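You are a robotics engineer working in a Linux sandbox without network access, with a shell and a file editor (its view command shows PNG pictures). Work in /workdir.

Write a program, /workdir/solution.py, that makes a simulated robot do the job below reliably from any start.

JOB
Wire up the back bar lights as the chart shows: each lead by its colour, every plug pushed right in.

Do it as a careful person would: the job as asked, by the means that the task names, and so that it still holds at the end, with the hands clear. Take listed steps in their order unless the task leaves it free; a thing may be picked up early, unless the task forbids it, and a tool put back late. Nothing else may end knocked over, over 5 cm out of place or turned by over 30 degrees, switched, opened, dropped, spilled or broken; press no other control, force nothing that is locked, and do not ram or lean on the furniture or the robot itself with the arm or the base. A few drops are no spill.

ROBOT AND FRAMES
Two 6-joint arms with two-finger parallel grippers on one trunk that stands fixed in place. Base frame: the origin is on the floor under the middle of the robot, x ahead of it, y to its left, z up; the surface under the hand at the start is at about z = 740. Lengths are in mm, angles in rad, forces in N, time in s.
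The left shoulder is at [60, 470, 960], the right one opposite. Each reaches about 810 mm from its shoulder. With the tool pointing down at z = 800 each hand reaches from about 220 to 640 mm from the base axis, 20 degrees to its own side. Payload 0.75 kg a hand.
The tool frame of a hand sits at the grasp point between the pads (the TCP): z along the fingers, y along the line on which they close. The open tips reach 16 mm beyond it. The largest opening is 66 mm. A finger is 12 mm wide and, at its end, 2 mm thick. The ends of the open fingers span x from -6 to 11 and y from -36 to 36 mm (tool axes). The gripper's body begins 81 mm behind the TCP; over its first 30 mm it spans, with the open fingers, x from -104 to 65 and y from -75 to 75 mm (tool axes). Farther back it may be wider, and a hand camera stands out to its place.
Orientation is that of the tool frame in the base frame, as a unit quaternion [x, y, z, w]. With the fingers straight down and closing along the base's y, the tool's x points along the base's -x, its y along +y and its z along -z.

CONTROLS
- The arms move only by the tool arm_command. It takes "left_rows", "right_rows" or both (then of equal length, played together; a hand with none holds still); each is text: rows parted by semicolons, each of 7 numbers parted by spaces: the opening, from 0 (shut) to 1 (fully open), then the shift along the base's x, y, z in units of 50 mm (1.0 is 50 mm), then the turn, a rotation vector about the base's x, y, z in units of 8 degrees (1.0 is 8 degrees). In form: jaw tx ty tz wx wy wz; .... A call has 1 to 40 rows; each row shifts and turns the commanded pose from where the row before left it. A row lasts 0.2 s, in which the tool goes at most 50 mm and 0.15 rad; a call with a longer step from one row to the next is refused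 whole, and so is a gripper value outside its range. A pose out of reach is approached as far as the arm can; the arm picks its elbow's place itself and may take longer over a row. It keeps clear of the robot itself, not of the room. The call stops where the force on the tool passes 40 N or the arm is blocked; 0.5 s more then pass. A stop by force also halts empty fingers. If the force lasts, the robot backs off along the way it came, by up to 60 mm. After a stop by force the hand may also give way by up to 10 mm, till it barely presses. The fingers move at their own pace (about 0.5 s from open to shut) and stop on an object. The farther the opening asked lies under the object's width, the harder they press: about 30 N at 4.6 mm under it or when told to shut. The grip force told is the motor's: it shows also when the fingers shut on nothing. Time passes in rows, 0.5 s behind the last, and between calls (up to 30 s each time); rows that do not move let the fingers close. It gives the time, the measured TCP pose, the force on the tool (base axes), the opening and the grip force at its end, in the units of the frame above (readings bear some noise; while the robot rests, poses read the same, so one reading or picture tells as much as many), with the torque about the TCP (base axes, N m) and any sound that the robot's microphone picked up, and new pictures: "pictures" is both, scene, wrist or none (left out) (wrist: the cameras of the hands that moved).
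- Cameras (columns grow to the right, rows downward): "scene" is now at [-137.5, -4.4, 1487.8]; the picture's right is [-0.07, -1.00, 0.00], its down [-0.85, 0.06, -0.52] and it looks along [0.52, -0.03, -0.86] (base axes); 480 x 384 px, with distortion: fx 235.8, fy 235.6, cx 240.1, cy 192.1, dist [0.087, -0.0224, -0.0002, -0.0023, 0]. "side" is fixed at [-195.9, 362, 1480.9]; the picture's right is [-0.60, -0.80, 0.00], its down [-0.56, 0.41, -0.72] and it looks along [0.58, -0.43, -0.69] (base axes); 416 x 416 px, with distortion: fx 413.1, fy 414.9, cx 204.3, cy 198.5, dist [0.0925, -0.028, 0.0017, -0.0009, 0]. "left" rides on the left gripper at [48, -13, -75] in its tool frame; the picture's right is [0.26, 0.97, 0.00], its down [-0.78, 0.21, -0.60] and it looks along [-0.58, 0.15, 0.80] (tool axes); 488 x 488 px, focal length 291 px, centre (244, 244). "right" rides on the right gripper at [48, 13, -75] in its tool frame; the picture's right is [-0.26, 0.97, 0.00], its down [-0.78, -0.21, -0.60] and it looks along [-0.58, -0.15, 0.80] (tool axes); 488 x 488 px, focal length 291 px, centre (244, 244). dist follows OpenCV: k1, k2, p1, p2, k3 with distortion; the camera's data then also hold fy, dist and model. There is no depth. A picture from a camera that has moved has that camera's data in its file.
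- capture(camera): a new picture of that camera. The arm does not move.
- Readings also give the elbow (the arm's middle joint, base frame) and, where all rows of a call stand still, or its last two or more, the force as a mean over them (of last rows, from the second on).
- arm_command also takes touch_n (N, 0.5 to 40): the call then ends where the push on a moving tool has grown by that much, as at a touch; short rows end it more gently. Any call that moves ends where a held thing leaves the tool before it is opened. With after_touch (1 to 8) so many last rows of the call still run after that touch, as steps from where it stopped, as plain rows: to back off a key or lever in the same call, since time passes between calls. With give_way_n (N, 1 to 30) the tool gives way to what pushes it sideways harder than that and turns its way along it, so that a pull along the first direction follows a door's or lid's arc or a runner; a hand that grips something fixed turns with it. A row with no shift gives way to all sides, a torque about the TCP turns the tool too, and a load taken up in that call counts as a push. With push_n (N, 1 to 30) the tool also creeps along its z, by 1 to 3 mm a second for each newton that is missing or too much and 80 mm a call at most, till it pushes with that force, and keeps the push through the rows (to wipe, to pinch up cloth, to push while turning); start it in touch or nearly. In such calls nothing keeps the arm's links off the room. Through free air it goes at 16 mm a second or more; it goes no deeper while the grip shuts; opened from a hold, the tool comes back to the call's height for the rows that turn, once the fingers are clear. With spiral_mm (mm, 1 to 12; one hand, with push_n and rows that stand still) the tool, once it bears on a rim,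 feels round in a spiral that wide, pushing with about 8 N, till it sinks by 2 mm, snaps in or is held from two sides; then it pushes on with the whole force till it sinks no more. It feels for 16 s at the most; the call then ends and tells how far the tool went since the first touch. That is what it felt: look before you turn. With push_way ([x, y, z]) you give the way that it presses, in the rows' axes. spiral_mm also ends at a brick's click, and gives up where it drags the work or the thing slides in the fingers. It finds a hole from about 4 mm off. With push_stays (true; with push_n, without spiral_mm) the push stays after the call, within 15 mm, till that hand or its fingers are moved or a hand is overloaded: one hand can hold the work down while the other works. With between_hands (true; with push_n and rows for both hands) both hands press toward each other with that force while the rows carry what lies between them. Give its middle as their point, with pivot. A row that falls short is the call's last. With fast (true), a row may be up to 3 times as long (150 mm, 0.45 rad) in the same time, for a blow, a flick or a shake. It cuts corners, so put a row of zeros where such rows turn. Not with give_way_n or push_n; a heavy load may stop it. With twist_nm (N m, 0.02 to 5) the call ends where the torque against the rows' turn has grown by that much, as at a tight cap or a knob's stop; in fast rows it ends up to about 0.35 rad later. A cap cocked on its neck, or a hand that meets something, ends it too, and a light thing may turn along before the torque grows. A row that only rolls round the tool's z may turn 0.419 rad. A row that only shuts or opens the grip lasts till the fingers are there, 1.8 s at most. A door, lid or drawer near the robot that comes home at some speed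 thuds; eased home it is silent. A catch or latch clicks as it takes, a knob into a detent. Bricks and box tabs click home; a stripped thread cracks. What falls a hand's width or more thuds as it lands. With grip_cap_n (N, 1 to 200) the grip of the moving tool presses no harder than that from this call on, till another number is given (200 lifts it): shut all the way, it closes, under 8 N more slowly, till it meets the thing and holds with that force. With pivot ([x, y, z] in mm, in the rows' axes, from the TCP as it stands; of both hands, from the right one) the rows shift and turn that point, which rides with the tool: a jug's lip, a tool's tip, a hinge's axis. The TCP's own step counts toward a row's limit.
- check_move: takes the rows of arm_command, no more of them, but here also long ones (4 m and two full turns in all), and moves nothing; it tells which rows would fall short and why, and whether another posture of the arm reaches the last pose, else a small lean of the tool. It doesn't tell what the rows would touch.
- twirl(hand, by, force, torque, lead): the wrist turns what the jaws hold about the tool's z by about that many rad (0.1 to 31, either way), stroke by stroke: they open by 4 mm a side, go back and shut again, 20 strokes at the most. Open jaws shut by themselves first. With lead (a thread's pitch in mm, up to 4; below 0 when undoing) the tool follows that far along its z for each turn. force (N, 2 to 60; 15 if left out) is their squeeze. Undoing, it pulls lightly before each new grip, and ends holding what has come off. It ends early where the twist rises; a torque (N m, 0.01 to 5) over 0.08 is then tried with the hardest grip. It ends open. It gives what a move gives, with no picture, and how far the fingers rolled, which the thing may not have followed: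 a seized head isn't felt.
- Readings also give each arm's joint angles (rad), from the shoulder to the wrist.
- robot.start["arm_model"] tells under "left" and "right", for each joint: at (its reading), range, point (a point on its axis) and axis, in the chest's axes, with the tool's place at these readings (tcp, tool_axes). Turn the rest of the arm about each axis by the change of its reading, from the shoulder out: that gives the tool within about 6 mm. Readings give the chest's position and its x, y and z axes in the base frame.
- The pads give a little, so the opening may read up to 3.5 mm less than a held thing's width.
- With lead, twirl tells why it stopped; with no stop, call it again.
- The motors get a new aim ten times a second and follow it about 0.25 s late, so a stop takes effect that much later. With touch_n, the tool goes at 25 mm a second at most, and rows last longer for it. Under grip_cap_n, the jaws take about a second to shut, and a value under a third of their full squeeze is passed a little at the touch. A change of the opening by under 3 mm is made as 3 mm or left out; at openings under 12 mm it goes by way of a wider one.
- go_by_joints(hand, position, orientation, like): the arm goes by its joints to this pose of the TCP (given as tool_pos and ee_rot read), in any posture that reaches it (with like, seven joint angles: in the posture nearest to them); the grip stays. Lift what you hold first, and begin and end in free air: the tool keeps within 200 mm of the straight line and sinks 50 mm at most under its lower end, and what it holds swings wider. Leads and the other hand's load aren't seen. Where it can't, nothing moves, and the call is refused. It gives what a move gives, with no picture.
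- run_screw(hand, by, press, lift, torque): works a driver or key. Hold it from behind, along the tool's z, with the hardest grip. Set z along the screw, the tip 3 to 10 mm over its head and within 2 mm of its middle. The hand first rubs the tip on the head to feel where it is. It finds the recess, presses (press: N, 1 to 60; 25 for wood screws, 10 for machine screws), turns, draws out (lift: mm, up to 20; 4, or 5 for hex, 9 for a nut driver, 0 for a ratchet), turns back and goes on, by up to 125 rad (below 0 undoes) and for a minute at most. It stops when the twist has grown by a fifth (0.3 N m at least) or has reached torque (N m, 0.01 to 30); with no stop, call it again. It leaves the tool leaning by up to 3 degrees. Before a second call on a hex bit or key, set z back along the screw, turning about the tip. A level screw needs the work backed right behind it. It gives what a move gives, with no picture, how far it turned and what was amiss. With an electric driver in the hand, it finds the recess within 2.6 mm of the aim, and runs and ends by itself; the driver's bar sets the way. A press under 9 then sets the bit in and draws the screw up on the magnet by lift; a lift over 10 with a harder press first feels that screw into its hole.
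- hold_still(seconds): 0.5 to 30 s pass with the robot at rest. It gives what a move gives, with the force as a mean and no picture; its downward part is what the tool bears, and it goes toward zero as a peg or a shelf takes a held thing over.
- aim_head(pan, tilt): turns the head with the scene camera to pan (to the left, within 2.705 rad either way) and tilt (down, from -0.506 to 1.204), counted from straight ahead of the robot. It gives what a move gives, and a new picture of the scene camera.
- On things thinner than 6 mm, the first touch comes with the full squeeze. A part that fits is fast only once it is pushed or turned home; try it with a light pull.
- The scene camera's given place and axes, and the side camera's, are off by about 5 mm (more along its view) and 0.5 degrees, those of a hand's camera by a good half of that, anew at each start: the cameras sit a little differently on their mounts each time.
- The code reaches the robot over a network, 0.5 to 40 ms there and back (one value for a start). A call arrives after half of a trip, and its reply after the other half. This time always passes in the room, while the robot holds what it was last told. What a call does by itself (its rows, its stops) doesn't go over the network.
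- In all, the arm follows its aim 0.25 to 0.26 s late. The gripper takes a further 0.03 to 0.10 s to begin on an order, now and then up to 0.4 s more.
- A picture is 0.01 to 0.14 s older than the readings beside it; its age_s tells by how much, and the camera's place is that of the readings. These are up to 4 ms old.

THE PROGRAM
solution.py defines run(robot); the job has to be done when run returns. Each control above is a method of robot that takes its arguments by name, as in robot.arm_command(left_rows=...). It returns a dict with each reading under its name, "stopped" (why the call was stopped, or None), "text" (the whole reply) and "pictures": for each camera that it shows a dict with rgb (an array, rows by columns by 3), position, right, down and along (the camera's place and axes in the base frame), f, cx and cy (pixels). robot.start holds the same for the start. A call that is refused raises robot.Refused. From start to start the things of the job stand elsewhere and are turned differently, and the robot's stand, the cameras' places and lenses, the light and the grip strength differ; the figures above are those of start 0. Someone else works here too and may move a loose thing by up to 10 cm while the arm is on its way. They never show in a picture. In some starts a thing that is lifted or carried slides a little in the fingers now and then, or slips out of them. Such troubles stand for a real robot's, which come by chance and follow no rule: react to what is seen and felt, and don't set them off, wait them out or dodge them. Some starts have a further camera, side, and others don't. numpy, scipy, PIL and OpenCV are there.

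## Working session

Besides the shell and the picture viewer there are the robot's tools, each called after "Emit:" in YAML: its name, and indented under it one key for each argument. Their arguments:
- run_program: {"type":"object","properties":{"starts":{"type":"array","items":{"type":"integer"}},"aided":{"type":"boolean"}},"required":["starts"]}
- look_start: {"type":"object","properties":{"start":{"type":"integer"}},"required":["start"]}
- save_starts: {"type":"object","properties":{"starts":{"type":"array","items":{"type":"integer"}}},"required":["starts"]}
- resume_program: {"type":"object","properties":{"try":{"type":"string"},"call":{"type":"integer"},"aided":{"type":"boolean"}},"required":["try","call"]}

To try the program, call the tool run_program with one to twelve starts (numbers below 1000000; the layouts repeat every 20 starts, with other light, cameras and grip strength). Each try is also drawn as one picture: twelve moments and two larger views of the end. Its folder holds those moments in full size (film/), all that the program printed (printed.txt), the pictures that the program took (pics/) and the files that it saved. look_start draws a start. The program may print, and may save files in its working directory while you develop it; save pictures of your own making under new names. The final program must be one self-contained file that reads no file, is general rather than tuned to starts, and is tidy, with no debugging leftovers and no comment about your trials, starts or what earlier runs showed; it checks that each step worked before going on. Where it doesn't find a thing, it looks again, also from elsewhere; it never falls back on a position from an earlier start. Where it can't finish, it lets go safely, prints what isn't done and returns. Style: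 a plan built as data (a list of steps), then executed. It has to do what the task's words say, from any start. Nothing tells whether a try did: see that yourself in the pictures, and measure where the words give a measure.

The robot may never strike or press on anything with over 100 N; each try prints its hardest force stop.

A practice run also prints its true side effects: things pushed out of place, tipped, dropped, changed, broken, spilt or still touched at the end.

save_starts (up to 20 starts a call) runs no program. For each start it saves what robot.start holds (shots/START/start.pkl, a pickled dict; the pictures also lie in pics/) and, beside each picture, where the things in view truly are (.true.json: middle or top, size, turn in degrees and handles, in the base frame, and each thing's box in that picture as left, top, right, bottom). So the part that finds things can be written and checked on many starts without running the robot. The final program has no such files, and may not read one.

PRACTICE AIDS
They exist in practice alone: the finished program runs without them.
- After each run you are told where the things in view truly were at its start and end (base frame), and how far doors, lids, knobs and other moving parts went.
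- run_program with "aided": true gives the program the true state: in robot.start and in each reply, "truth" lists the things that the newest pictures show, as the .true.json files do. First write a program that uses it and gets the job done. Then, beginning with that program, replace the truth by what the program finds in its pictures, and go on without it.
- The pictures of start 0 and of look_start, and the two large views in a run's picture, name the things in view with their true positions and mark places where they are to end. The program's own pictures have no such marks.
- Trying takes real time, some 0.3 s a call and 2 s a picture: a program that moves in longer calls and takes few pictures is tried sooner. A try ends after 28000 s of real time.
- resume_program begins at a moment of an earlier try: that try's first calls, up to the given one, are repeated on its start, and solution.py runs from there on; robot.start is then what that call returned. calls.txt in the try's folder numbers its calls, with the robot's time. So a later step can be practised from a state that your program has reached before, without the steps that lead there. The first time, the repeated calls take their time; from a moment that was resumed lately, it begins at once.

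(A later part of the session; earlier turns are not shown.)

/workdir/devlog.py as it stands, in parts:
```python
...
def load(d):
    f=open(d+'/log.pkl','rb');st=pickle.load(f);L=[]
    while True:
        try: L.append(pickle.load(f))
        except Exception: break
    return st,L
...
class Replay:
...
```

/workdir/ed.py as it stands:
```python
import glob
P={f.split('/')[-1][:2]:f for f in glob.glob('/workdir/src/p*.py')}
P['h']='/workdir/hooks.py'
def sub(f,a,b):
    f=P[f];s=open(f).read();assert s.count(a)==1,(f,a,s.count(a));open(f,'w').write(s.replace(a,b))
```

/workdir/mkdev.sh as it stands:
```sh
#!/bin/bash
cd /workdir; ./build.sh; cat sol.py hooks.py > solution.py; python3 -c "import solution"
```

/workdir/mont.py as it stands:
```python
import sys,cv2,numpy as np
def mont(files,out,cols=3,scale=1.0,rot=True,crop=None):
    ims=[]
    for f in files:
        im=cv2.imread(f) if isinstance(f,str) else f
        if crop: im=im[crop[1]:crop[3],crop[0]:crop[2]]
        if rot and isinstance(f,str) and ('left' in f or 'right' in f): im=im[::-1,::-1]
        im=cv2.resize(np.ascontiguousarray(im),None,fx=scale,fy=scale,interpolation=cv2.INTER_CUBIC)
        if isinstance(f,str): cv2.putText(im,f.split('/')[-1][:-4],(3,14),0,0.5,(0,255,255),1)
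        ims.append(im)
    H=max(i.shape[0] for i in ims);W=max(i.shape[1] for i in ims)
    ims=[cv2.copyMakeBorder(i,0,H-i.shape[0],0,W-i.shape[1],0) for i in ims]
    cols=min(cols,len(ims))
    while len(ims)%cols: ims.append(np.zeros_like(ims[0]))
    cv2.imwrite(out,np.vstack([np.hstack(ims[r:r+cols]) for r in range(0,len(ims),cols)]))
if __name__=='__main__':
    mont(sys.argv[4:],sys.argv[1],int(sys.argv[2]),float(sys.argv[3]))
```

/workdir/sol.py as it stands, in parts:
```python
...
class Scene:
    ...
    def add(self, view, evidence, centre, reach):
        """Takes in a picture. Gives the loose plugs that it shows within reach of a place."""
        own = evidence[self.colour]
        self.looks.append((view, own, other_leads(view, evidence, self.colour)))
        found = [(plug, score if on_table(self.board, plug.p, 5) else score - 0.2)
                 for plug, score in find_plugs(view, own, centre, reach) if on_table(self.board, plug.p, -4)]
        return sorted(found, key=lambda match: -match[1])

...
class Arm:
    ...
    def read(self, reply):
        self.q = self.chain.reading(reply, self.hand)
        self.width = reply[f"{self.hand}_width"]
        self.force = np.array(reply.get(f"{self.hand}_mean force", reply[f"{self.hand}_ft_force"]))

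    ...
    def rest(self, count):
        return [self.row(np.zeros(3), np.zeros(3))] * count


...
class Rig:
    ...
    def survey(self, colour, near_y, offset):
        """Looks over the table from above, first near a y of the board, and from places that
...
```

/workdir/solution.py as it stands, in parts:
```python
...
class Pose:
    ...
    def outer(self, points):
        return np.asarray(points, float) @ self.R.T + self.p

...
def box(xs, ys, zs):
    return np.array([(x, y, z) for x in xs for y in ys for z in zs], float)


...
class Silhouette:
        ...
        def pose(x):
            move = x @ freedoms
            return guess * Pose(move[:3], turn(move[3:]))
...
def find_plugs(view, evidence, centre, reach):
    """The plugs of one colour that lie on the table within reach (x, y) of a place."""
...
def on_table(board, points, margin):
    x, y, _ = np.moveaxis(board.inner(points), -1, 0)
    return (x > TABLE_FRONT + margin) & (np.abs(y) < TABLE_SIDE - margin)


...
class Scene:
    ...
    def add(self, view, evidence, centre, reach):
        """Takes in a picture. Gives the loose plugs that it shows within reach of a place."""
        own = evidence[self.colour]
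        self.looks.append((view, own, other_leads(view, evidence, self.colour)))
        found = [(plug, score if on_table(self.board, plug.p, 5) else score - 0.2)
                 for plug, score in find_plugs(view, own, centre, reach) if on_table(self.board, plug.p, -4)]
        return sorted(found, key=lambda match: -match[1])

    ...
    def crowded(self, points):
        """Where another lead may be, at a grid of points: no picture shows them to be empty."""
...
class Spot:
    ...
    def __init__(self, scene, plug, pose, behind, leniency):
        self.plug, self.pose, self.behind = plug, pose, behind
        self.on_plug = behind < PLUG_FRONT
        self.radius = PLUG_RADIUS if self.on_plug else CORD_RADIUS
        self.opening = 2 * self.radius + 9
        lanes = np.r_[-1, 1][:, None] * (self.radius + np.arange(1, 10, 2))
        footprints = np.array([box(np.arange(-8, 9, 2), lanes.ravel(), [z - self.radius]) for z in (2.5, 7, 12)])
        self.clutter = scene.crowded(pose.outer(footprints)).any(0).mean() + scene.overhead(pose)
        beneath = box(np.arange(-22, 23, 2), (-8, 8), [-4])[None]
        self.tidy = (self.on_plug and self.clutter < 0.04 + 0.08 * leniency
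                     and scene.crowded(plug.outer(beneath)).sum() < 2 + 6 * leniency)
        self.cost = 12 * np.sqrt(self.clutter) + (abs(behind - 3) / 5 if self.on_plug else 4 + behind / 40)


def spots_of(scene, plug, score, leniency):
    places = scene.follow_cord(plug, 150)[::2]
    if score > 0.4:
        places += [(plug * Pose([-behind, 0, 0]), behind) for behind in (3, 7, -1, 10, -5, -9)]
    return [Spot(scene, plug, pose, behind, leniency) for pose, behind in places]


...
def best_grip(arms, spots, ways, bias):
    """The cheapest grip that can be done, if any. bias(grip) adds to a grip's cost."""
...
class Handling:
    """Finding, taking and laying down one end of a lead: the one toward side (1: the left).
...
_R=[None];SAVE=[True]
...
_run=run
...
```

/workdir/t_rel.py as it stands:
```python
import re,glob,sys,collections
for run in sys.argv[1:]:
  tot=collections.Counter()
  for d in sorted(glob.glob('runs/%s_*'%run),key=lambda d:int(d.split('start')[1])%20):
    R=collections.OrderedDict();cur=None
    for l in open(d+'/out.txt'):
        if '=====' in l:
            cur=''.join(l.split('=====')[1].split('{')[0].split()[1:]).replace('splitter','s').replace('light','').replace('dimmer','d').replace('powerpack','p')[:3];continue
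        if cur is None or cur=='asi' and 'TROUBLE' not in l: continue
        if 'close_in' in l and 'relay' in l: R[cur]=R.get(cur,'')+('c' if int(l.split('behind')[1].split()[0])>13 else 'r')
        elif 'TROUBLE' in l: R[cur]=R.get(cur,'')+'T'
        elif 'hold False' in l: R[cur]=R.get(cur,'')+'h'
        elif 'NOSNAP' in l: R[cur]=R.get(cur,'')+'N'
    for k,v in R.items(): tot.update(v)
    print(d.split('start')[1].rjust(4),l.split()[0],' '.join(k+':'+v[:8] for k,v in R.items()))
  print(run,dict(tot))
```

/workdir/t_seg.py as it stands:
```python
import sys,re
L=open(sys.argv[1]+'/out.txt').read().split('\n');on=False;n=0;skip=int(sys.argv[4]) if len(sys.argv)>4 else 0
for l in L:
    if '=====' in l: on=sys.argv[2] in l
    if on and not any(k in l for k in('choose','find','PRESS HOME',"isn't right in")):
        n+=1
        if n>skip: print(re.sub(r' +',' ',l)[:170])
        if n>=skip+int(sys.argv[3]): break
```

Emit:
run_program:
  starts: [138,120,139,123,124,132,134,122,128,129]

```text
start 138: the program ran to its end; ended at 801 s after 368 calls; force stops 0; side effects: none; picture: runs/024_start138/film.png
truly, at the start (base frame, mm): black lead middle [391.0, 85.0, 743.0]; black plug middle [378.0, 221.0, 746.0], turned -174.0 degrees; black plug middle [402.0, -52.0, 746.0], turned -176.0 degrees; white lead middle [367.0, -109.0, 746.0]; white plug middle [391.0, 25.0, 750.0], turned -13.0 degrees; white plug middle [362.0, -245.0, 746.0], turned 0.0 degrees; red lead middle [357.0, 80.0, 743.0]; red plug middle [331.0, 315.0, 746.0], turned 6.0 degrees; red plug middle [385.0, -154.0, 746.0], turned 2.0 degrees; blue lead middle [317.0, 84.0, 743.0]; blue plug middle [295.0, 340.0, 746.0], turned -164.0 degrees; blue plug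 middle [338.0, -171.0, 746.0], turned 16.0 degrees; yellow lead middle [246.0, -9.0, 743.0]; yellow plug middle [243.0, 187.0, 746.0], turned -173.0 degrees; yellow plug middle [248.0, -206.0, 746.0], turned 32.0 degrees; wiring chart middle [713.0, -6.0, 873.0], turned -100.0 degrees
truly, at the end (base frame, mm): black lead middle [358.0, 263.0, 762.0]; black plug middle [432.0, 310.0, 770.0], turned 91.0 degrees; black plug middle [432.0, 221.0, 770.0], turned -88.0 degrees; white lead middle [357.0, 126.0, 762.0]; white plug middle [432.0, 169.0, 770.0], turned 91.0 degrees; white plug middle [432.0, 84.0, 770.0], turned -90.0 degrees; red lead middle [329.0, -110.0, 753.0]; red plug middle [431.0, 38.0, 771.0], turned 68.0 degrees; red plug middle [432.0, -250.0, 770.0], turned 93.0 degrees; blue lead middle [331.0, -161.0, 752.0]; blue plug middle [432.0, -8.0, 770.0], turned -87.0 degrees; blue plug middle [431.0, -350.0, 770.0], turned 98.0 degrees; yellow lead middle [328.0, -105.0, 757.0]; yellow plug middle [432.0, -54.0, 770.0], turned 90.0 degrees; yellow plug middle [432.0, -150.0, 770.0], turned -92.0 degrees

start 120: the program ran to its end; ended at 693 s after 338 calls; force stops 0; side effects: none; picture: runs/024_start120/film.png
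truly, at the start (base frame, mm): black lead middle [349.0, 128.0, 743.0]; black plug middle [351.0, 265.0, 746.0], turned -1.0 degrees; black plug middle [349.0, -8.0, 746.0], turned 0.0 degrees; white lead middle [394.0, -218.0, 743.0]; white plug middle [383.0, -81.0, 746.0], turned 4.0 degrees; white plug middle [406.0, -354.0, 746.0], turned 5.0 degrees; red lead middle [357.0, -103.0, 743.0]; red plug middle [398.0, 131.0, 746.0], turned -15.0 degrees; red plug middle [316.0, -336.0, 746.0], turned -6.0 degrees; blue lead middle [270.0, 21.0, 743.0]; blue plug middle [224.0, 273.0, 746.0], turned -142.0 degrees; blue plug middle [257.0, -227.0, 746.0], turned -25.0 degrees; yellow lead middle [289.0, 74.0, 743.0]; yellow plug middle [279.0, 271.0, 746.0], turned -177.0 degrees; yellow plug middle [286.0, -122.0, 747.0], turned 176.0 degrees; wiring chart middle [713.0, -96.0, 873.0], turned -79.0 degrees
truly, at the end (base frame, mm): black lead middle [358.0, 264.0, 761.0]; black plug middle [432.0, 310.0, 770.0], turned -94.0 degrees; black plug middle [432.0, 221.0, 770.0], turned -97.0 degrees; white lead middle [358.0, 124.0, 760.0]; white plug middle [432.0, 169.0, 769.0], turned 95.0 degrees; white plug middle [432.0, 84.0, 770.0], turned -125.0 degrees; red lead middle [330.0, -106.0, 753.0]; red plug middle [431.0, 38.0, 771.0], turned 76.0 degrees; red plug middle [432.0, -250.0, 770.0], turned 93.0 degrees; blue lead middle [328.0, -181.0, 753.0]; blue plug middle [432.0, -8.0, 770.0], turned 116.0 degrees; blue plug middle [432.0, -350.0, 770.0], turned 96.0 degrees; yellow lead middle [329.0, -101.0, 755.0]; yellow plug middle [432.0, -54.0, 770.0], turned -94.0 degrees; yellow plug middle [432.0, -150.0, 770.0], turned 91.0 degrees

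start 139: the program ran to its end; ended at 843 s after 391 calls; force stops 1, the hardest at 40 N; side effects: none; picture: runs/024_start139/film.png
truly, at the start (base frame, mm): black lead middle [379.0, 233.0, 743.0]; black plug middle [410.0, 367.0, 746.0], turned -13.0 degrees; black plug middle [345.0, 101.0, 746.0], turned -17.0 degrees; white lead middle [365.0, -116.0, 745.0]; white plug middle [346.0, 20.0, 746.0], turned -171.0 degrees; white plug middle [372.0, -252.0, 746.0], turned -178.0 degrees; red lead middle [371.0, 94.0, 744.0]; red plug middle [315.0, 324.0, 746.0], turned 11.0 degrees; red plug middle [427.0, -136.0, 746.0], turned 5.0 degrees; blue lead middle [375.0, -63.0, 743.0]; blue plug middle [390.0, 190.0, 746.0], turned 7.0 degrees; blue plug middle [341.0, -316.0, 746.0], turned -5.0 degrees; yellow lead middle [236.0, 67.0, 743.0]; yellow plug middle [264.0, 262.0, 746.0], turned 177.0 degrees; wiring chart middle [744.0, -66.0, 873.0], turned -75.0 degrees
truly, at the end (base frame, mm): black lead middle [358.0, 269.0, 767.0]; black plug middle [432.0, 310.0, 770.0], turned 91.0 degrees; black plug middle [432.0, 221.0, 770.0], turned -89.0 degrees; white lead middle [357.0, 129.0, 767.0]; white plug middle [432.0, 169.0, 770.0], turned 90.0 degrees; white plug middle [432.0, 84.0, 770.0], turned -89.0 degrees; red lead middle [329.0, -105.0, 756.0]; red plug middle [432.0, 38.0, 770.0], turned -89.0 degrees; red plug middle [431.0, -250.0, 770.0], turned 89.0 degrees; blue lead middle [330.0, -181.0, 752.0]; blue plug middle [432.0, -8.0, 770.0], turned 103.0 degrees; blue plug middle [432.0, -350.0, 770.0], turned 90.0 degrees; yellow lead middle [328.0, -106.0, 757.0]; yellow plug middle [432.0, -54.0, 770.0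], turned 92.0 degrees; yellow plug middle [432.0, -150.0, 770.0], turned 92.0 degrees

start 123: the program ran to its end; ended at 769 s after 366 calls; force stops 0; side effects: none; picture: runs/024_start123/film.png
truly, at the start (base frame, mm): black lead middle [448.0, 214.0, 743.0]; black plug middle [446.0, 351.0, 747.0], turned -1.0 degrees; black plug middle [450.0, 77.0, 747.0], turned 1.0 degrees; white lead middle [462.0, -274.0, 743.0]; white plug middle [476.0, -138.0, 746.0], turned 169.0 degrees; white plug middle [464.0, -410.0, 746.0], turned -175.0 degrees; red lead middle [411.0, 11.0, 747.0]; red plug middle [439.0, 232.0, 747.0], turned -163.0 degrees; red plug middle [364.0, -213.0, 747.0], turned -178.0 degrees; blue lead middle [414.0, 55.0, 743.0]; blue plug middle [383.0, 309.0, 746.0], turned -173.0 degrees; blue plug middle [403.0, -198.0, 746.0], turned 163.0 degrees; yellow lead middle [360.0, 87.0, 744.0]; yellow plug middle [348.0, 282.0, 746.0], turned -175.0 degrees; yellow plug middle [408.0, -99.0, 747.0], turned -136.0 degrees
truly, at the end (base frame, mm): black lead middle [408.0, 263.0, 763.0]; black plug middle [482.0, 310.0, 770.0], turned -46.0 degrees; black plug middle [482.0, 221.0, 770.0], turned 87.0 degrees; white lead middle [408.0, 124.0, 762.0]; white plug middle [482.0, 169.0, 770.0], turned 91.0 degrees; white plug middle [482.0, 84.0, 770.0], turned 91.0 degrees; red lead middle [380.0, -113.0, 754.0]; red plug middle [481.0, 38.0, 771.0], turned 66.0 degrees; red plug middle [482.0, -250.0, 770.0], turned 94.0 degrees; blue lead middle [384.0, -163.0, 754.0]; blue plug middle [481.0, -9.0, 770.0], turned 91.0 degrees; blue plug middle [482.0, -350.0, 770.0], turned -90.0 degrees; yellow lead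 middle [379.0, -98.0, 754.0]; yellow plug middle [481.0, -54.0, 769.0], turned 115.0 degrees; yellow plug middle [482.0, -150.0, 770.0], turned 91.0 degrees

start 124: the program ran to its end; ended at 711 s after 343 calls; force stops 1, the hardest at 40 N; side effects: none; picture: runs/024_start124/film.png
truly, at the start (base frame, mm): black lead middle [364.0, 193.0, 744.0]; black plug middle [392.0, 327.0, 746.0], turned -10.0 degrees; black plug middle [340.0, 58.0, 746.0], turned -11.0 degrees; white lead middle [334.0, -180.0, 745.0]; white plug middle [397.0, -58.0, 747.0], turned -28.0 degrees; white plug middle [285.0, -307.0, 746.0], turned -20.0 degrees; red lead middle [358.0, 98.0, 743.0]; red plug middle [327.0, 333.0, 746.0], turned 7.0 degrees; red plug middle [389.0, -137.0, 746.0], turned 8.0 degrees; blue lead middle [312.0, 132.0, 743.0]; blue plug middle [291.0, 388.0, 746.0], turned -163.0 degrees; blue plug middle [333.0, -124.0, 746.0], turned 16.0 degrees; yellow lead middle [222.0, 151.0, 743.0]; yellow plug middle [237.0, 347.0, 746.0], turned -178.0 degrees; wiring chart middle [727.0, -2.0, 873.0], turned -83.0 degrees
truly, at the end (base frame, mm): black lead middle [359.0, 313.0, 763.0]; black plug middle [432.0, 360.0, 770.0], turned -89.0 degrees; black plug middle [432.0, 271.0, 770.0], turned 91.0 degrees; white lead middle [358.0, 174.0, 762.0]; white plug middle [432.0, 219.0, 770.0], turned 93.0 degrees; white plug middle [432.0, 134.0, 770.0], turned -91.0 degrees; red lead middle [331.0, -62.0, 754.0]; red plug middle [432.0, 88.0, 770.0], turned 90.0 degrees; red plug middle [432.0, -200.0, 770.0], turned 92.0 degrees; blue lead middle [335.0, -104.0, 755.0]; blue plug middle [432.0, 42.0, 770.0], turned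 -90.0 degrees; blue plug middle [431.0, -300.0, 770.0], turned 92.0 degrees; yellow lead middle [328.0, -55.0, 761.0]; yellow plug middle [432.0, -4.0, 770.0], turned 92.0 degrees; yellow plug middle [432.0, -100.0, 770.0], turned 91.0 degrees

start 132: the program ran to its end; ended at 732 s after 348 calls; force stops 1, the hardest at 40 N; side effects: none; picture: runs/024_start132/film.png
truly, at the start (base frame, mm): black lead middle [352.0, 146.0, 743.0]; black plug middle [316.0, 278.0, 746.0], turned 15.0 degrees; black plug middle [389.0, 15.0, 746.0], turned 16.0 degrees; white lead middle [446.0, -212.0, 743.0]; white plug middle [454.0, -75.0, 746.0], turned -4.0 degrees; white plug middle [439.0, -348.0, 746.0], turned -2.0 degrees; red lead middle [367.0, -138.0, 745.0]; red plug middle [407.0, 92.0, 747.0], turned -23.0 degrees; red plug middle [362.0, -374.0, 746.0], turned -1.0 degrees; blue lead middle [424.0, -2.0, 743.0]; blue plug middle [462.0, 252.0, 746.0], turned 178.0 degrees; blue plug middle [385.0, -256.0, 746.0], turned 3.0 degrees; yellow lead middle [298.0, -114.0, 743.0]; yellow plug middle [291.0, 83.0, 746.0], turned -172.0 degrees; yellow plug middle [306.0, -311.0, 746.0], turned 33.0 degrees
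truly, at the end (base frame, mm): black lead middle [408.0, 213.0, 761.0]; black plug middle [482.0, 260.0, 770.0], turned 77.0 degrees; black plug middle [482.0, 171.0, 770.0], turned -153.0 degrees; white lead middle [408.0, 74.0, 761.0]; white plug middle [482.0, 119.0, 769.0], turned 100.0 degrees; white plug middle [482.0, 34.0, 770.0], turned 93.0 degrees; red lead middle [377.0, -156.0, 754.0]; red plug middle [482.0, -12.0, 770.0], turned 91.0 degrees; red plug middle [482.0, -300.0, 770.0], turned -129.0 degrees; blue lead middle [379.0, -230.0, 752.0]; blue plug middle [482.0, -58.0, 770.0], turned 87.0 degrees; blue plug middle [481.0, -400.0, 770.0], turned 86.0 degrees; yellow lead middle [382.0, -148.0, 755.0]; yellow plug middle [482.0, -104.0, 770.0], turned 91.0 degrees; yellow plug middle [482.0, -200.0, 770.0], turned -96.0 degrees

start 134: the program ran to its end; ended at 692 s after 335 calls; force stops 0; side effects: none; picture: runs/024_start134/film.png
truly, at the start (base frame, mm): black lead middle [331.0, 228.0, 743.0]; black plug middle [308.0, 363.0, 746.0], turned 9.0 degrees; black plug middle [355.0, 94.0, 746.0], turned 11.0 degrees; white lead middle [375.0, -203.0, 743.0]; white plug middle [383.0, -66.0, 746.0], turned -4.0 degrees; white plug middle [368.0, -339.0, 746.0], turned -2.0 degrees; red lead middle [355.0, -77.0, 743.0]; red plug middle [399.0, 156.0, 746.0], turned -14.0 degrees; red plug middle [312.0, -310.0, 746.0], turned -8.0 degrees; blue lead middle [247.0, -59.0, 743.0]; blue plug middle [272.0, 196.0, 746.0], turned -173.0 degrees; blue plug middle [222.0, -315.0, 746.0], turned 8.0 degrees; yellow lead middle [229.0, 65.0, 743.0]; yellow plug middle [235.0, 262.0, 746.0], turned -180.0 degrees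; yellow plug middle [195.0, -127.0, 746.0], turned 160.0 degrees
truly, at the end (base frame, mm): black lead middle [358.0, 263.0, 763.0]; black plug middle [432.0, 310.0, 770.0], turned 88.0 degrees; black plug middle [432.0, 221.0, 770.0], turned -85.0 degrees; white lead middle [358.0, 124.0, 761.0]; white plug middle [432.0, 169.0, 770.0], turned 91.0 degrees; white plug middle [431.0, 84.0, 769.0], turned -144.0 degrees; red lead middle [329.0, -104.0, 753.0]; red plug middle [432.0, 38.0, 770.0], turned 93.0 degrees; red plug middle [432.0, -250.0, 770.0], turned 88.0 degrees; blue lead middle [328.0, -180.0, 755.0]; blue plug middle [432.0, -8.0, 770.0], turned -97.0 degrees; blue plug middle [432.0, -350.0, 770.0], turned 89.0 degrees; yellow lead middle [329.0, -107.0, 755.0]; yellow plug middle [432.0, -54.0, 770.0], turned 93.0 degrees; yellow plug middle [432.0, -150.0, 770.0], turned 94.0 degrees

start 122: the program ran to its end; ended at 617 s after 308 calls; force stops 0; side effects: none; picture: runs/024_start122/film.png
truly, at the start (base frame, mm): black lead middle [376.0, 231.0, 743.0]; black plug middle [381.0, 368.0, 746.0], turned -2.0 degrees; black plug middle [372.0, 94.0, 746.0], turned -1.0 degrees; white lead middle [290.0, -161.0, 743.0]; white plug middle [290.0, -24.0, 746.0], turned 0.0 degrees; white plug middle [291.0, -297.0, 746.0], turned 1.0 degrees; red lead middle [373.0, -9.0, 743.0]; red plug middle [408.0, 222.0, 746.0], turned -135.0 degrees; red plug middle [338.0, -240.0, 746.0], turned 170.0 degrees; blue lead middle [353.0, 104.0, 743.0]; blue plug middle [324.0, 358.0, 746.0], turned 8.0 degrees; blue plug middle [395.0, -148.0, 746.0], turned 6.0 degrees; yellow lead middle [232.0, 45.0, 743.0];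 yellow plug middle [249.0, 241.0, 746.0], turned -179.0 degrees; yellow plug middle [216.0, -151.0, 746.0], turned 26.0 degrees; wiring chart middle [675.0, 167.0, 873.0], turned -88.0 degrees
truly, at the end (base frame, mm): black lead middle [358.0, 313.0, 761.0]; black plug middle [432.0, 360.0, 770.0], turned 84.0 degrees; black plug middle [432.0, 271.0, 770.0], turned -96.0 degrees; white lead middle [358.0, 174.0, 760.0]; white plug middle [431.0, 219.0, 769.0], turned 99.0 degrees; white plug middle [432.0, 134.0, 770.0], turned 92.0 degrees; red lead middle [329.0, -55.0, 753.0]; red plug middle [432.0, 88.0, 770.0], turned 88.0 degrees; red plug middle [432.0, -200.0, 770.0], turned -97.0 degrees; blue lead middle [328.0, -130.0, 756.0]; blue plug middle [432.0, 42.0, 770.0], turned -83.0 degrees; blue plug middle [432.0, -300.0, 770.0], turned 90.0 degrees; yellow lead middle [329.0, -57.0, 756.0]; yellow plug middle [431.0, -4.0, 770.0], turned 88.0 degrees; yellow plug middle [432.0, -100.0, 770.0], turned -98.0 degrees; wiring chart middle [675.0, 167.0, 873.0], turned -88.0 degrees

start 128: the program ran to its end; ended at 780 s after 371 calls; force stops 0; side effects: none; picture: runs/024_start128/film.png
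truly, at the start (base frame, mm): black lead middle [280.0, 161.0, 745.0]; black plug middle [317.0, 292.0, 746.0], turned 170.0 degrees; black plug middle [219.0, 40.0, 750.0], turned 144.0 degrees; white lead middle [332.0, -241.0, 743.0]; white plug middle [366.0, -108.0, 746.0], turned -14.0 degrees; white plug middle [296.0, -373.0, 746.0], turned -15.0 degrees; red lead middle [330.0, 80.0, 744.0]; red plug middle [382.0, 305.0, 746.0], turned -6.0 degrees; red plug middle [330.0, -140.0, 746.0], turned 29.0 degrees; blue lead middle [345.0, 32.0, 743.0]; blue plug middle [284.0, 282.0, 746.0], turned -167.0 degrees; blue plug middle [408.0, -217.0, 746.0], turned -167.0 degrees; yellow lead middle [213.0, -28.0, 743.0]; yellow plug middle [214.0, 168.0, 746.0], turned -169.0 degrees; yellow plug middle [212.0, -225.0, 746.0], turned 21.0 degrees; wiring chart middle [760.0, 70.0, 873.0], turned -78.0 degrees
truly, at the end (base frame, mm): black lead middle [358.0, 263.0, 763.0]; black plug middle [432.0, 310.0, 770.0], turned -90.0 degrees; black plug middle [431.0, 221.0, 770.0], turned 76.0 degrees; white lead middle [358.0, 124.0, 762.0]; white plug middle [432.0, 169.0, 770.0], turned 89.0 degrees; white plug middle [432.0, 84.0, 770.0], turned -101.0 degrees; red lead middle [333.0, -118.0, 752.0]; red plug middle [432.0, 38.0, 769.0], turned -103.0 degrees; red plug middle [431.0, -250.0, 770.0], turned 95.0 degrees; blue lead middle [331.0, -170.0, 753.0]; blue plug middle [432.0, -8.0, 770.0], turned -90.0 degrees; blue plug middle [431.0, -350.0, 770.0], turned 89.0 degrees; yellow lead middle [328.0, -106.0, 756.0]; yellow plug middle [432.0, -54.0, 770.0], turned 91.0 degrees; yellow plug middle [432.0, -150.0, 770.0], turned -90.0 degrees

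start 129: the program ran to its end; ended at 787 s after 368 calls; force stops 0; side effects: none; picture: runs/024_start129/film.png
truly, at the start (base frame, mm): black lead middle [505.0, 282.0, 743.0]; black plug middle [512.0, 418.0, 746.0], turned -3.0 degrees; black plug middle [500.0, 145.0, 746.0], turned -2.0 degrees; white lead middle [472.0, -235.0, 743.0]; white plug middle [500.0, -101.0, 746.0], turned -12.0 degrees; white plug middle [444.0, -369.0, 746.0], turned -11.0 degrees; red lead middle [426.0, 95.0, 744.0]; red plug middle [414.0, 332.0, 746.0], turned -178.0 degrees; red plug middle [446.0, -141.0, 747.0], turned -156.0 degrees; blue lead middle [459.0, 12.0, 743.0]; blue plug middle [516.0, 262.0, 747.0], turned 70.0 degrees; blue plug middle [409.0, -240.0, 746.0], turned 7.0 degrees; yellow lead middle [330.0, 40.0, 743.0]; yellow plug middle [325.0, 236.0, 746.0], turned -173.0 degrees; yellow plug middle [335.0, -157.0, 746.0], turned 32.0 degrees
truly, at the end (base frame, mm): black lead middle [458.0, 263.0, 763.0]; black plug middle [532.0, 310.0, 770.0], turned 92.0 degrees; black plug middle [532.0, 221.0, 770.0], turned -75.0 degrees; white lead middle [458.0, 125.0, 761.0]; white plug middle [532.0, 169.0, 770.0], turned 90.0 degrees; white plug middle [532.0, 84.0, 770.0], turned 109.0 degrees; red lead middle [428.0, -107.0, 755.0]; red plug middle [531.0, 39.0, 770.0], turned 85.0 degrees; red plug middle [532.0, -250.0, 770.0], turned 90.0 degrees; blue lead middle [429.0, -182.0, 751.0]; blue plug middle [531.0, -9.0, 770.0], turned 94.0 degrees; blue plug middle [532.0, -350.0, 770.0], turned -95.0 degrees; yellow lead middle [432.0, -99.0, 754.0]; yellow plug middle [531.0, -54.0, 769.0], turned 97.0 degrees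; yellow plug middle [531.0, -150.0, 770.0], turned 138.0 degrees
```

```bash
cd /workdir; python3 t_rel.py 024; grep -E "TROUBLE|STOP|NOSNAP|WSNAP|Left" runs/024_*/out.txt | sed 's#runs/024_start##;s#/out.txt##' | cut -c1-170
```

```text
 120 338 she:r sIN:r
 122 308 she:r
 123 366 til:c she:rr sB:r
 124 343 til:c she:r sB:c
 128 371 she:r sC:r sB:rTr sIN:r
 129 368 
 132 348 til:c asi:T
 134 335 til:r she:r sIN:r
 138 368 til:c sC:h sB:ccr
 139 391 men:c she:r sIN:cccccc
024 {'r': 17, 'c': 14, 'T': 2, 'h': 1}
124:166 STOP row 2 (left hand): force at 40 N 
124:227 STOP row 2 (left hand): the arm was blocked
128:175 STOP row 4 (left hand): the held thing left the tool
128:175 TROUBLE in take : a move was cut short: stopped in row 4 (left hand): the held thing left the tool; the commanded pose is now th
132:217 TROUBLE in close_in : the black plug isn't to be had where it was seen
132:256 STOP row 2 (left hand): force at 40 N 
134:243 STOP row 2 (left hand): the arm was blocked
139:186 STOP row 2 (left hand): force at 40 N 
```

```bash
cd /workdir && python3 t_seg.py runs/024_start139 "splitter IN" 24 | grep -v "take w" | cut -c1-120; cat > t_sv.py <<'EOF'
import cv2,numpy as np,glob,sys
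from mont import mont
d,a,b,x0,x1=sys.argv[1],*map(int,sys.argv[2:6]);ims=[]
for f in sorted(glob.glob(d+'/*rest.jpg')+glob.glob(d+'/*survey.jpg')):
    n=int(f.split('/')[-1].split('_')[0])
    if a<=n<=b and (len(sys.argv)<7 or sys.argv[6] in f):
        im=cv2.imread(f)[:,x0:x1].copy();cv2.putText(im,f.split('/')[-1][:-4],(3,16),0,.6,(0,255,255),2);ims.append(im)
mont(ims[:6],'v/m.png',3)
EOF
python3 t_sv.py runs/024_start139 205 300 0 520 survey
```

```text
216 ===== white splitter IN {('l', 20): 0.0, ('l', 15): 0.2, ('l', 25): 0.2}
219 close_in 0s left behind 46 pitch 0 roll 0 relay clutter 0.00 cost 11.2 plug (311,322,-91°) [0.97]
222 rest at 0s (332,260,-90°)
231 close_in 1s left behind 54 pitch 0 roll 0 relay clutter 0.00 cost 11.3 plug (339,259,-84°) [0.87]
234 rest at 0s (284,224,-90°)
241 close_in 1s left behind 86 pitch 0 roll 0 relay clutter 0.00 cost 12.2 plug (291,214,-87°) [0.92]
244 rest at 0s (356,224,-70°)
251 close_in 1s left behind 86 pitch 0 roll 0 relay clutter 0.00 cost 12.2 plug (369,184,-74°) [0.95]
254 rest at 0s (296,176,-90°)
261 close_in 1s left behind 62 pitch 0 roll 0 relay clutter 0.00 cost 11.6 plug (295,136,-92°) [0.77]
264 rest at 0s (320,80,-90°)
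271 close_in 0s left behind 62 pitch 0 roll 0 relay clutter 0.00 cost 11.6 plug (329,61,-88°) [0.87]
274 rest at 0s (272,92,-90°)
281 close_in 1s left behind 3 pitch 15 roll -10 FIT clutter 0.07 cost 3.7 plug (251,79,-95°) [0.93]
285 hold True [ 0.1 -0.2 0.4] pitch -2.3 0.38 [ 31 86 -45] w 11.6 tip [ 0.6 -3.1] roll 0
287 push from [-3.6 1. 0.1] [-6.8 7.4 2.3] w 11.6
298 SNAP True -2.0/6,8 -2.0/5,6 0.0/4,6 1.5/8,8 2.9/10,7 4.4/16,11 5.3/18,10 7.2/18,7 9.9/22,11* 10.1/28,14 9.7/-4,-4
```

View /workdir/v/m.png

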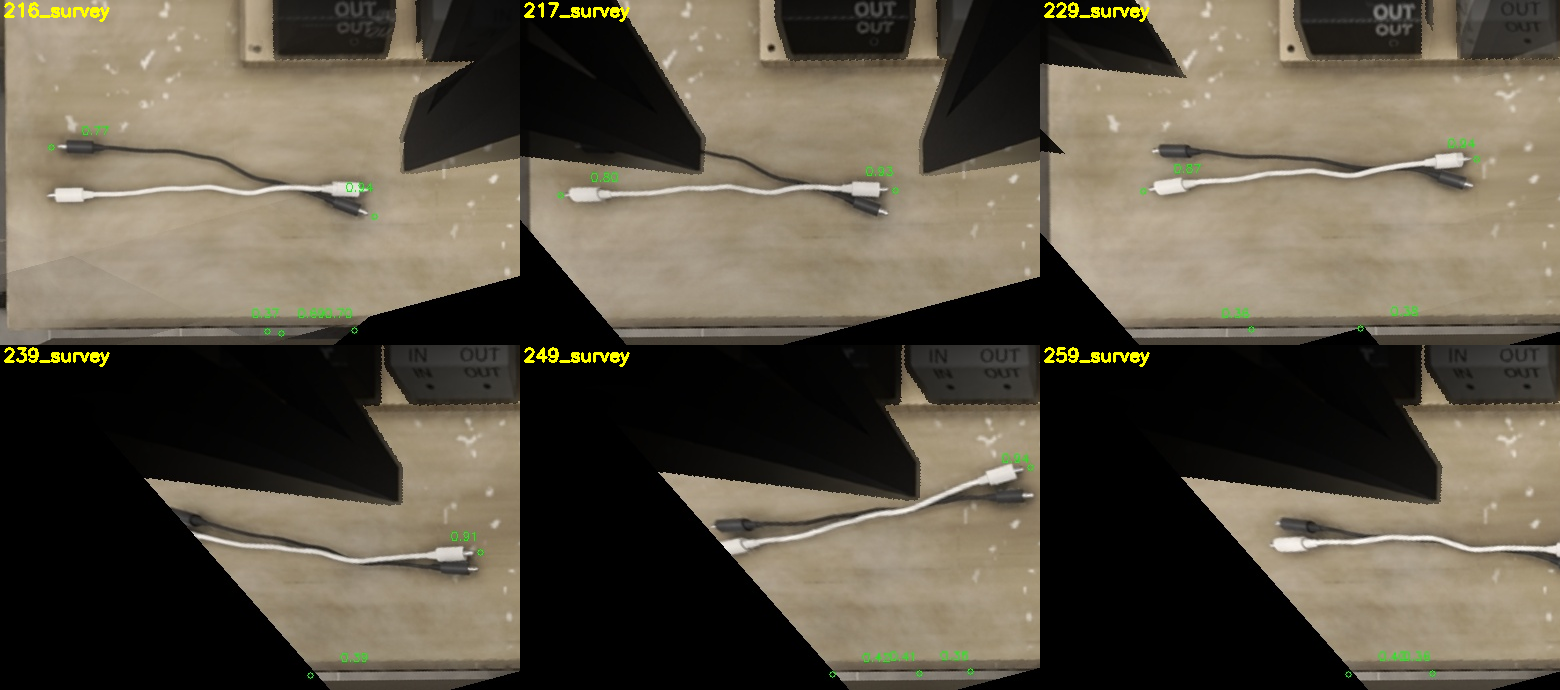

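```bash
cd /workdir && grep "take w" runs/024_start139/out.txt | awk '$1>216 && $1<280 {printf "%s ", $4}'; cat > /tmp/e.py <<'EOF'
from ed import *
sub('p7','''        beneath = box(''','''        if not self.on_plug:  # a cord that crosses at a shallow angle shows only farther along
            self.clutter += 0.4 * scene.crowded(pose.outer(box(range(-32, 33, 2), lanes.ravel(), [0])[None])).mean()
        beneath = box(''')
sub('p4','''        found = [(plug, score if on_table(self.board, plug.p, 5) else score - 0.2)
                 for plug, score in find_plugs(view, own, centre, reach) if on_table(self.board, plug.p, -4)]
''','''        margin = 10 if self.colour == "black" else -4  # the gap beyond the edge is black too
        found = [(plug, score if on_table(self.board, plug.p, 5) else score - 0.2)
                 for plug, score in find_plugs(view, own, centre, reach) if on_table(self.board, plug.p, margin)]
''')
EOF
cp solution.py old_dev.py; python3 /tmp/e.py; ./mkdev.sh; cat > t_alt.py <<'EOF'
# replays a run with old_dev.py and shows what the present Spot would choose
import sys,os; sys.path.insert(0,'/workdir')
import old_dev as O, sol as N
from devlog import *
d=os.path.abspath(sys.argv[1]);os.chdir('/workdir/v/off');O.SAVE[0]=False
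R=Replay(d);O._R[0]=R;O.say=lambda *x:None
ci=O.Handling.close_in
def f(s,g):
    g=ci(s,g)
    if not g.spot.on_plug:
        sp=N.spots_of(s.scene,g.spot.plug,1,max(s.laid-1,0));n=N.best_grip([g.arm],sp,s.ways,s.bias)
        print(len(R.log),s.colour,'was',g.spot.behind,'now',n.spot.behind,'%.2f %.1f'%(n.spot.clutter,n.cost))
    return g
O.Handling.close_in=f
try: O._run(R)
except End: pass
EOF
for s in 139 138 124; do python3 t_alt.py runs/024_start$s & done; wait
```

```text
2.8 2.8 3.2 3.2 2.8 2.8 71 blue was 30 now 46 0.00 11.2
168 blue was 118 now 126 0.00 13.2
178 blue was 58 now 82 0.00 12.1
Every plug is right in.
76 blue was 30 now 38 0.00 10.9
171 blue was 122 now 122 0.00 13.6
Every plug is right in.
43 red was 78 now 78 0.00 13.2
219 white was 46 now 110 0.00 12.8
231 white was 54 now 54 0.03 13.3
241 white was 86 now 3 0.42 13.8
251 white was 86 now 102 0.00 12.6
261 white was 62 now 86 0.00 12.2
271 white was 62 now 78 0.00 11.9
Every plug is right in.
```

```bash
cd /workdir && python3 - <<'EOF'
import sys; sys.path.insert(0,'/workdir')
from devlog import *
for s,n in ((124,166),(124,227),(132,256),(134,243),(139,186)):
    st,L=load('runs/024_start%d'%s);L=[l for l in L if l[0]=='call']
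    print(s,n,[l for l in open('runs/024_start%d/out.txt'%s) if 'close_in' in l and int(l.split()[0])<=n][-1][16:90].strip())
    for i in (n-1,n,n+1):
        r=L[i-1][3];print('  ',r['left_tool_pos'],r['left_ft_force'],r['left_width'],L[i-1][2]['left_rows'].split(';')[0][:34])
EOF
```

```text
124 166 left behind 3 pitch 15 roll 10 FIT clutter 0.00 cost 1.5 plug (241,194,97°
   [424.6, -8.6, 783.5] [-29.4, 18.6, 4.2] 11.5 0.00000 0.31229 0.22970 0.01672 0.
   [425.2, -9.1, 782.8] [4.6, -5.8, 3.9] 11.5 0.00000 0.28582 0.20018 0.02446 0.
   [425.9, -9.1, 782.8] [5.2, -7.5, -0.3] 23.5 0.00000 0.00000 0.00000 0.00000 0.
124 227 left behind 3 pitch 20 roll 0 FIT clutter 0.00 cost 0.0 plug (337,168,70°)
   [426.7, 80.4, 784.1] [-32.9, 13.0, 4.8] 11.5 0.00000 0.16054 0.10991 0.01952 -0
   [428.2, 79.8, 782.5] [-1.1, 1.9, -0.3] 11.5 0.00000 0.20548 0.16390 0.02453 -0
   [429.0, 80.0, 782.9] [3.4, -4.3, -0.4] 23.5 0.00000 0.00000 0.00000 0.00000 0.
132 256 left behind 7 pitch 20 roll 0 FIT clutter 0.00 cost 1.3 plug (364,274,-75°
   [473.7, 34.7, 782.7] [-25.2, 11.9, 1.9] 11.4 0.00000 0.21270 0.13867 0.05512 -0
   [473.9, 34.2, 782.3] [5.6, -6.8, 3.8] 11.4 0.00000 0.19486 0.15899 0.00303 0.
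   [473.9, 34.1, 782.3] [-1.7, 2.0, 0.3] 23.5 0.00000 0.00000 0.00000 0.00000 0.
134 243 left behind 3 pitch 20 roll 0 FIT clutter 0.00 cost 0.0 plug (316,262,-90°
   [431.4, 85.7, 779.7] [-36.1, 15.8, 5.9] 11.5 0.00000 0.19988 0.15740 0.02857 -0
   [432.7, 86.8, 779.8] [-1.5, 1.9, 1.1] 11.5 0.00000 0.22194 0.17913 0.04304 -0
   [432.7, 86.7, 779.9] [-1.2, 2.7, 1.2] 23.6 0.00000 0.00000 0.00000 0.00000 0.
139 186 left behind 3 pitch 20 roll 0 FIT clutter 0.00 cost 0.5 plug (371,84,70°)
   [423.2, -11.6, 783.4] [-31.3, 21.1, 6.3] 11.6 0.00000 0.28611 0.16513 0.07099 -0
   [423.0, -13.1, 783.3] [4.9, -8.1, 3.0] 11.6 0.00000 0.36617 0.26979 0.03175 0.
   [422.1, -12.7, 782.1] [3.0, -6.2, -1.3] 23.6 0.00000 0.00000 0.00000 0.00000 0.
```

```bash
cd /workdir && ./build.sh; cat build.sh; python3 - <<'EOF'
import re,ast,collections
s=open('sol.py').read();t=ast.parse(s)
use=collections.Counter()
for n in ast.walk(t):
    if isinstance(n,ast.Name) and isinstance(n.ctx,ast.Load): use[n.id]+=1
    if isinstance(n,ast.Attribute) and isinstance(n.ctx,ast.Load): use[n.attr]+=1
defs=set()
for n in ast.walk(t):
    if isinstance(n,(ast.FunctionDef,ast.ClassDef)): defs.add(n.name)
    if isinstance(n,ast.Name) and isinstance(n.ctx,ast.Store): defs.add(n.id)
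    if isinstance(n,ast.Attribute) and isinstance(n.ctx,ast.Store): defs.add(n.attr)
    if isinstance(n,ast.arg): defs.add(n.arg)
    if isinstance(n,ast.alias): defs.add(n.asname or n.name)
print('unused',[d for d in defs if not use[d] and not d.startswith('_')])
for f in ast.walk(t):
    if isinstance(f,ast.FunctionDef):
        ld={n.id for n in ast.walk(f) if isinstance(n,ast.Name) and isinstance(n.ctx,ast.Load)}
        st={n.id for n in ast.walk(f) if isinstance(n,ast.Name) and isinstance(n.ctx,ast.Store)}|{n.arg for n in ast.walk(f) if isinstance(n,ast.arg)}
        if st-ld-{'_','self'}: print(f.name,st-ld-{'_','self'})
L=s.split('\n');print(len(L),'lines; >110:',sum(len(l)>110 for l in L),'max',max(map(len,L)))
print([l for l in L if re.search(r'open\(|print\(|pickle|truth|start \d|trial',l)])
EOF
sed -n 84,222p src/p2_board.py
```

```text
#!/bin/bash
cd /workdir; cat src/p[0-9]*.py > sol.py
unused ['run']
resting_place {'cost'}
1978 lines; >110: 12 max 116
['                print(f"Left for later: {trouble}.")', '        print(f"Stopped: {trouble}.")', '    print("Not done: " + "; ".join(undone) if undone else "Every plug is right in.")']

def lettering(text):
    """A word's ink, cut to its edges."""
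    ink = np.zeros((73, sum(GLYPHS[letter][0] for letter in text)), np.uint8)
    left = 0
    for letter in text:
        advance, *strokes = GLYPHS[letter]
        for stroke in strokes:
            line = np.reshape(stroke, (-1, 2)) * [1, -1] + [left, 72]
            cv2.polylines(ink, [line.astype(np.int32)], False, 255, 13)
        left += advance
    used = np.nonzero(ink.any(0))[0]
    return ink[:, used[0]:used[-1] + 1].astype(np.float32) / 255


def shifted_correlation(image, valid, pattern):
    """The normalised correlation of a pattern with the valid part of an image at each
    shift, and the share of the pattern's contrast that lies on that part."""
    def correlate(a, b):
        return cv2.matchTemplate(a, b, cv2.TM_CCORR)
    valid = valid.astype(np.float32)
    image = (image - image[valid > 0].mean()) * valid
    pattern = pattern - pattern.mean()
    ones = np.ones_like(pattern)
    count = np.maximum(correlate(valid, ones), 1)
    sum_i, sum_p = correlate(image, ones), correlate(valid, pattern)
    var_i = correlate(image * image, ones) - sum_i ** 2 / count
    var_p = correlate(valid, pattern * pattern) - sum_p ** 2 / count
    both = correlate(image, pattern) - sum_i * sum_p / count
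    return (both / np.sqrt(np.maximum(var_i, count) * np.maximum(var_p, 1e-3)),
            var_p / (pattern * pattern).sum())


def peak_of(score):
    """The highest point of a map as (column, row), between its cells; None at its rim."""
    row, column = np.unravel_index(np.argmax(score), score.shape)
    if not (0 < row < score.shape[0] - 1 and 0 < column < score.shape[1] - 1):
        return None
    def between(a, b, c):
        return 0.5 * (a - c) / min(a - 2 * b + c, -1e-9)
    return np.array([column + between(*score[row, column - 1:column + 2]),
                     row + between(*score[row - 1:row + 2, column])])


class Mark:
    """A printed word or a socket on one face of a device, and how it looks from ahead."""

    CELL = 1 / 3

    def __init__(self, name, face, y, height, pattern):
        self.name, self.pattern = name, cv2.GaussianBlur(pattern, (0, 0), 1.0)
        self.is_socket = name in SOCKETS
        self.across = -EY
        self.down, self.normal = (-EZ, -EX) if face == "front" else (-EX, EZ)
        self.middle = np.array([0, y, height] if face == "front" else [height, y, LID_Z], float)

    @classmethod
    def label(cls, device, face, text, y, height, width, size):
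        fine = cv2.resize(lettering(text), (round(width * 12), round(size * 12)))
        shape = np.array([round(size / cls.CELL) + 8, round(width / cls.CELL) + 12])
        pad = shape * 4 - fine.shape
        fine = np.pad(fine, [(n // 2, n - n // 2) for n in pad])
        pattern = cv2.resize(fine, tuple(shape[::-1]), interpolation=cv2.INTER_AREA)
        return cls(f"{device}, {face}: {text}", face, y, height, pattern * DEVICES[device][4])

    @classmethod
    def socket(cls, name):
        _, y, shade = SOCKETS[name]
        radius = np.hypot(*np.mgrid[-16:17, -16:17]) * cls.CELL
        pattern = np.interp(radius, [2.7, 3.0, 3.5, 3.8], [0, 1, 1, shade])
        return cls(name, "front", y, SOCKET_Z, pattern.astype(np.float32))

    def find(self, view, grey, board, reach):
        """Looks for the mark within reach (mm) of where it should be. Gives a point of it,
        that point's pixel and how far this may be off."""
        sight = board.inner(view.pose.p) - self.middle
        far = np.linalg.norm(sight)
        facing = sight @ self.normal / far
        pixel = view.project(board.outer(self.middle))
        if facing < 0.3 or far > 520 * np.sqrt(facing) or np.abs(pixel - 244).max() > 300:
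            return None
        if reach > (6 if self.is_socket else 14) and self.pattern.size < 2500:
            return None
        rim = np.ceil(np.array([reach, reach / facing]) / self.CELL).astype(int) + 1
        size = np.array(self.pattern.shape[::-1])
        steps = np.array([self.across, self.down]) * self.CELL
        corner = self.middle - ((size - 1) / 2 + rim) @ steps
        image, valid = view.sample(board.outer(grid(corner, *steps, *(size + 2 * rim))), grey)
        if valid.sum() < 200:
            return None
        score, seen = shifted_correlation(image, valid, self.pattern)
        least = 0.7 if self.is_socket or reach > 8 else np.clip(1200 / self.pattern.size, 0.25, 0.7)
        needed = 0.62 + 1.3 * np.maximum(least - seen, 0)
        if reach < 8 and least > 0.5:  # a near match may be hidden more, if it is the better
            least = 0.5
        peak = peak_of(score * np.clip((seen - least) * 20 + 1, 0, 1))
        if peak is None:
            return None
        column, row = np.round(peak).astype(int)
        if (score < needed)[row, column] or seen[row - 1:row + 2, column - 1:column + 2].min() < least:
            return None
        used = np.argwhere(valid[row:row + size[1], column:column + size[0]]).mean(0)[::-1]
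        point = self.middle + (used - (size - 1) / 2) @ steps
        noise = 0.2 + (25 if self.is_socket else 40 / seen[row, column]) / far
        return point, view.project(board.outer(point + (peak - rim) @ steps)), noise


MARKS = [Mark.label(*label) for label in LABELS] + [Mark.socket(name) for name in SOCKETS]


def opponent(rgb):
    """Brightness and two colour differences, on a scale that the exposure only shifts."""
    r, g, b = np.moveaxis(np.log(np.asarray(rgb, np.float32) + 15), -1, 0)
    return np.stack([(r + g + b) / 3, 2 * (r - g), 1.5 * ((r + g) / 2 - b)], -1)


def find_board(view):
    """The board's pose, from a distant view of its row of housings, and the match."""
    cell = 3.0
    pattern = np.full((30, 276, 3), (140, 122, 95), np.float32)
    for y, width, depth, colour, _ in DEVICES.values():
        columns = slice(round(138 - (y + width / 2) / cell), round(138 - (y - width / 2) / cell))
        pattern[round(22 - min(depth, 66) / cell):22, columns] = colour
        pattern[22:29, columns] = np.multiply(colour, 0.7)
    pattern = cv2.GaussianBlur(opponent(pattern), (0, 0), 1.0)
    colours = opponent(view.rgb)
    best = (-1.0, None)
    for yaw in np.radians(np.arange(-12, 12.1, 1.0)):
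        frame = Pose([0, 0, TABLE_Z], turn(EZ * yaw))
        image, _ = view.sample(frame.outer(grid([850, 750, LID_Z], -EY * cell, -EX * cell, 500, 190)),
                               colours)
        score = cv2.matchTemplate(image, pattern, cv2.TM_CCOEFF_NORMED)
        peak = peak_of(score)
        if peak is not None and score.max() > best[0]:
            origin = [850 - (peak[1] + 21.5) * cell, 750 - (peak[0] + 137.5) * cell, 0]
            best = (float(score.max()), Pose(frame.outer(origin), frame.R))
    return best[1], best[0]
```

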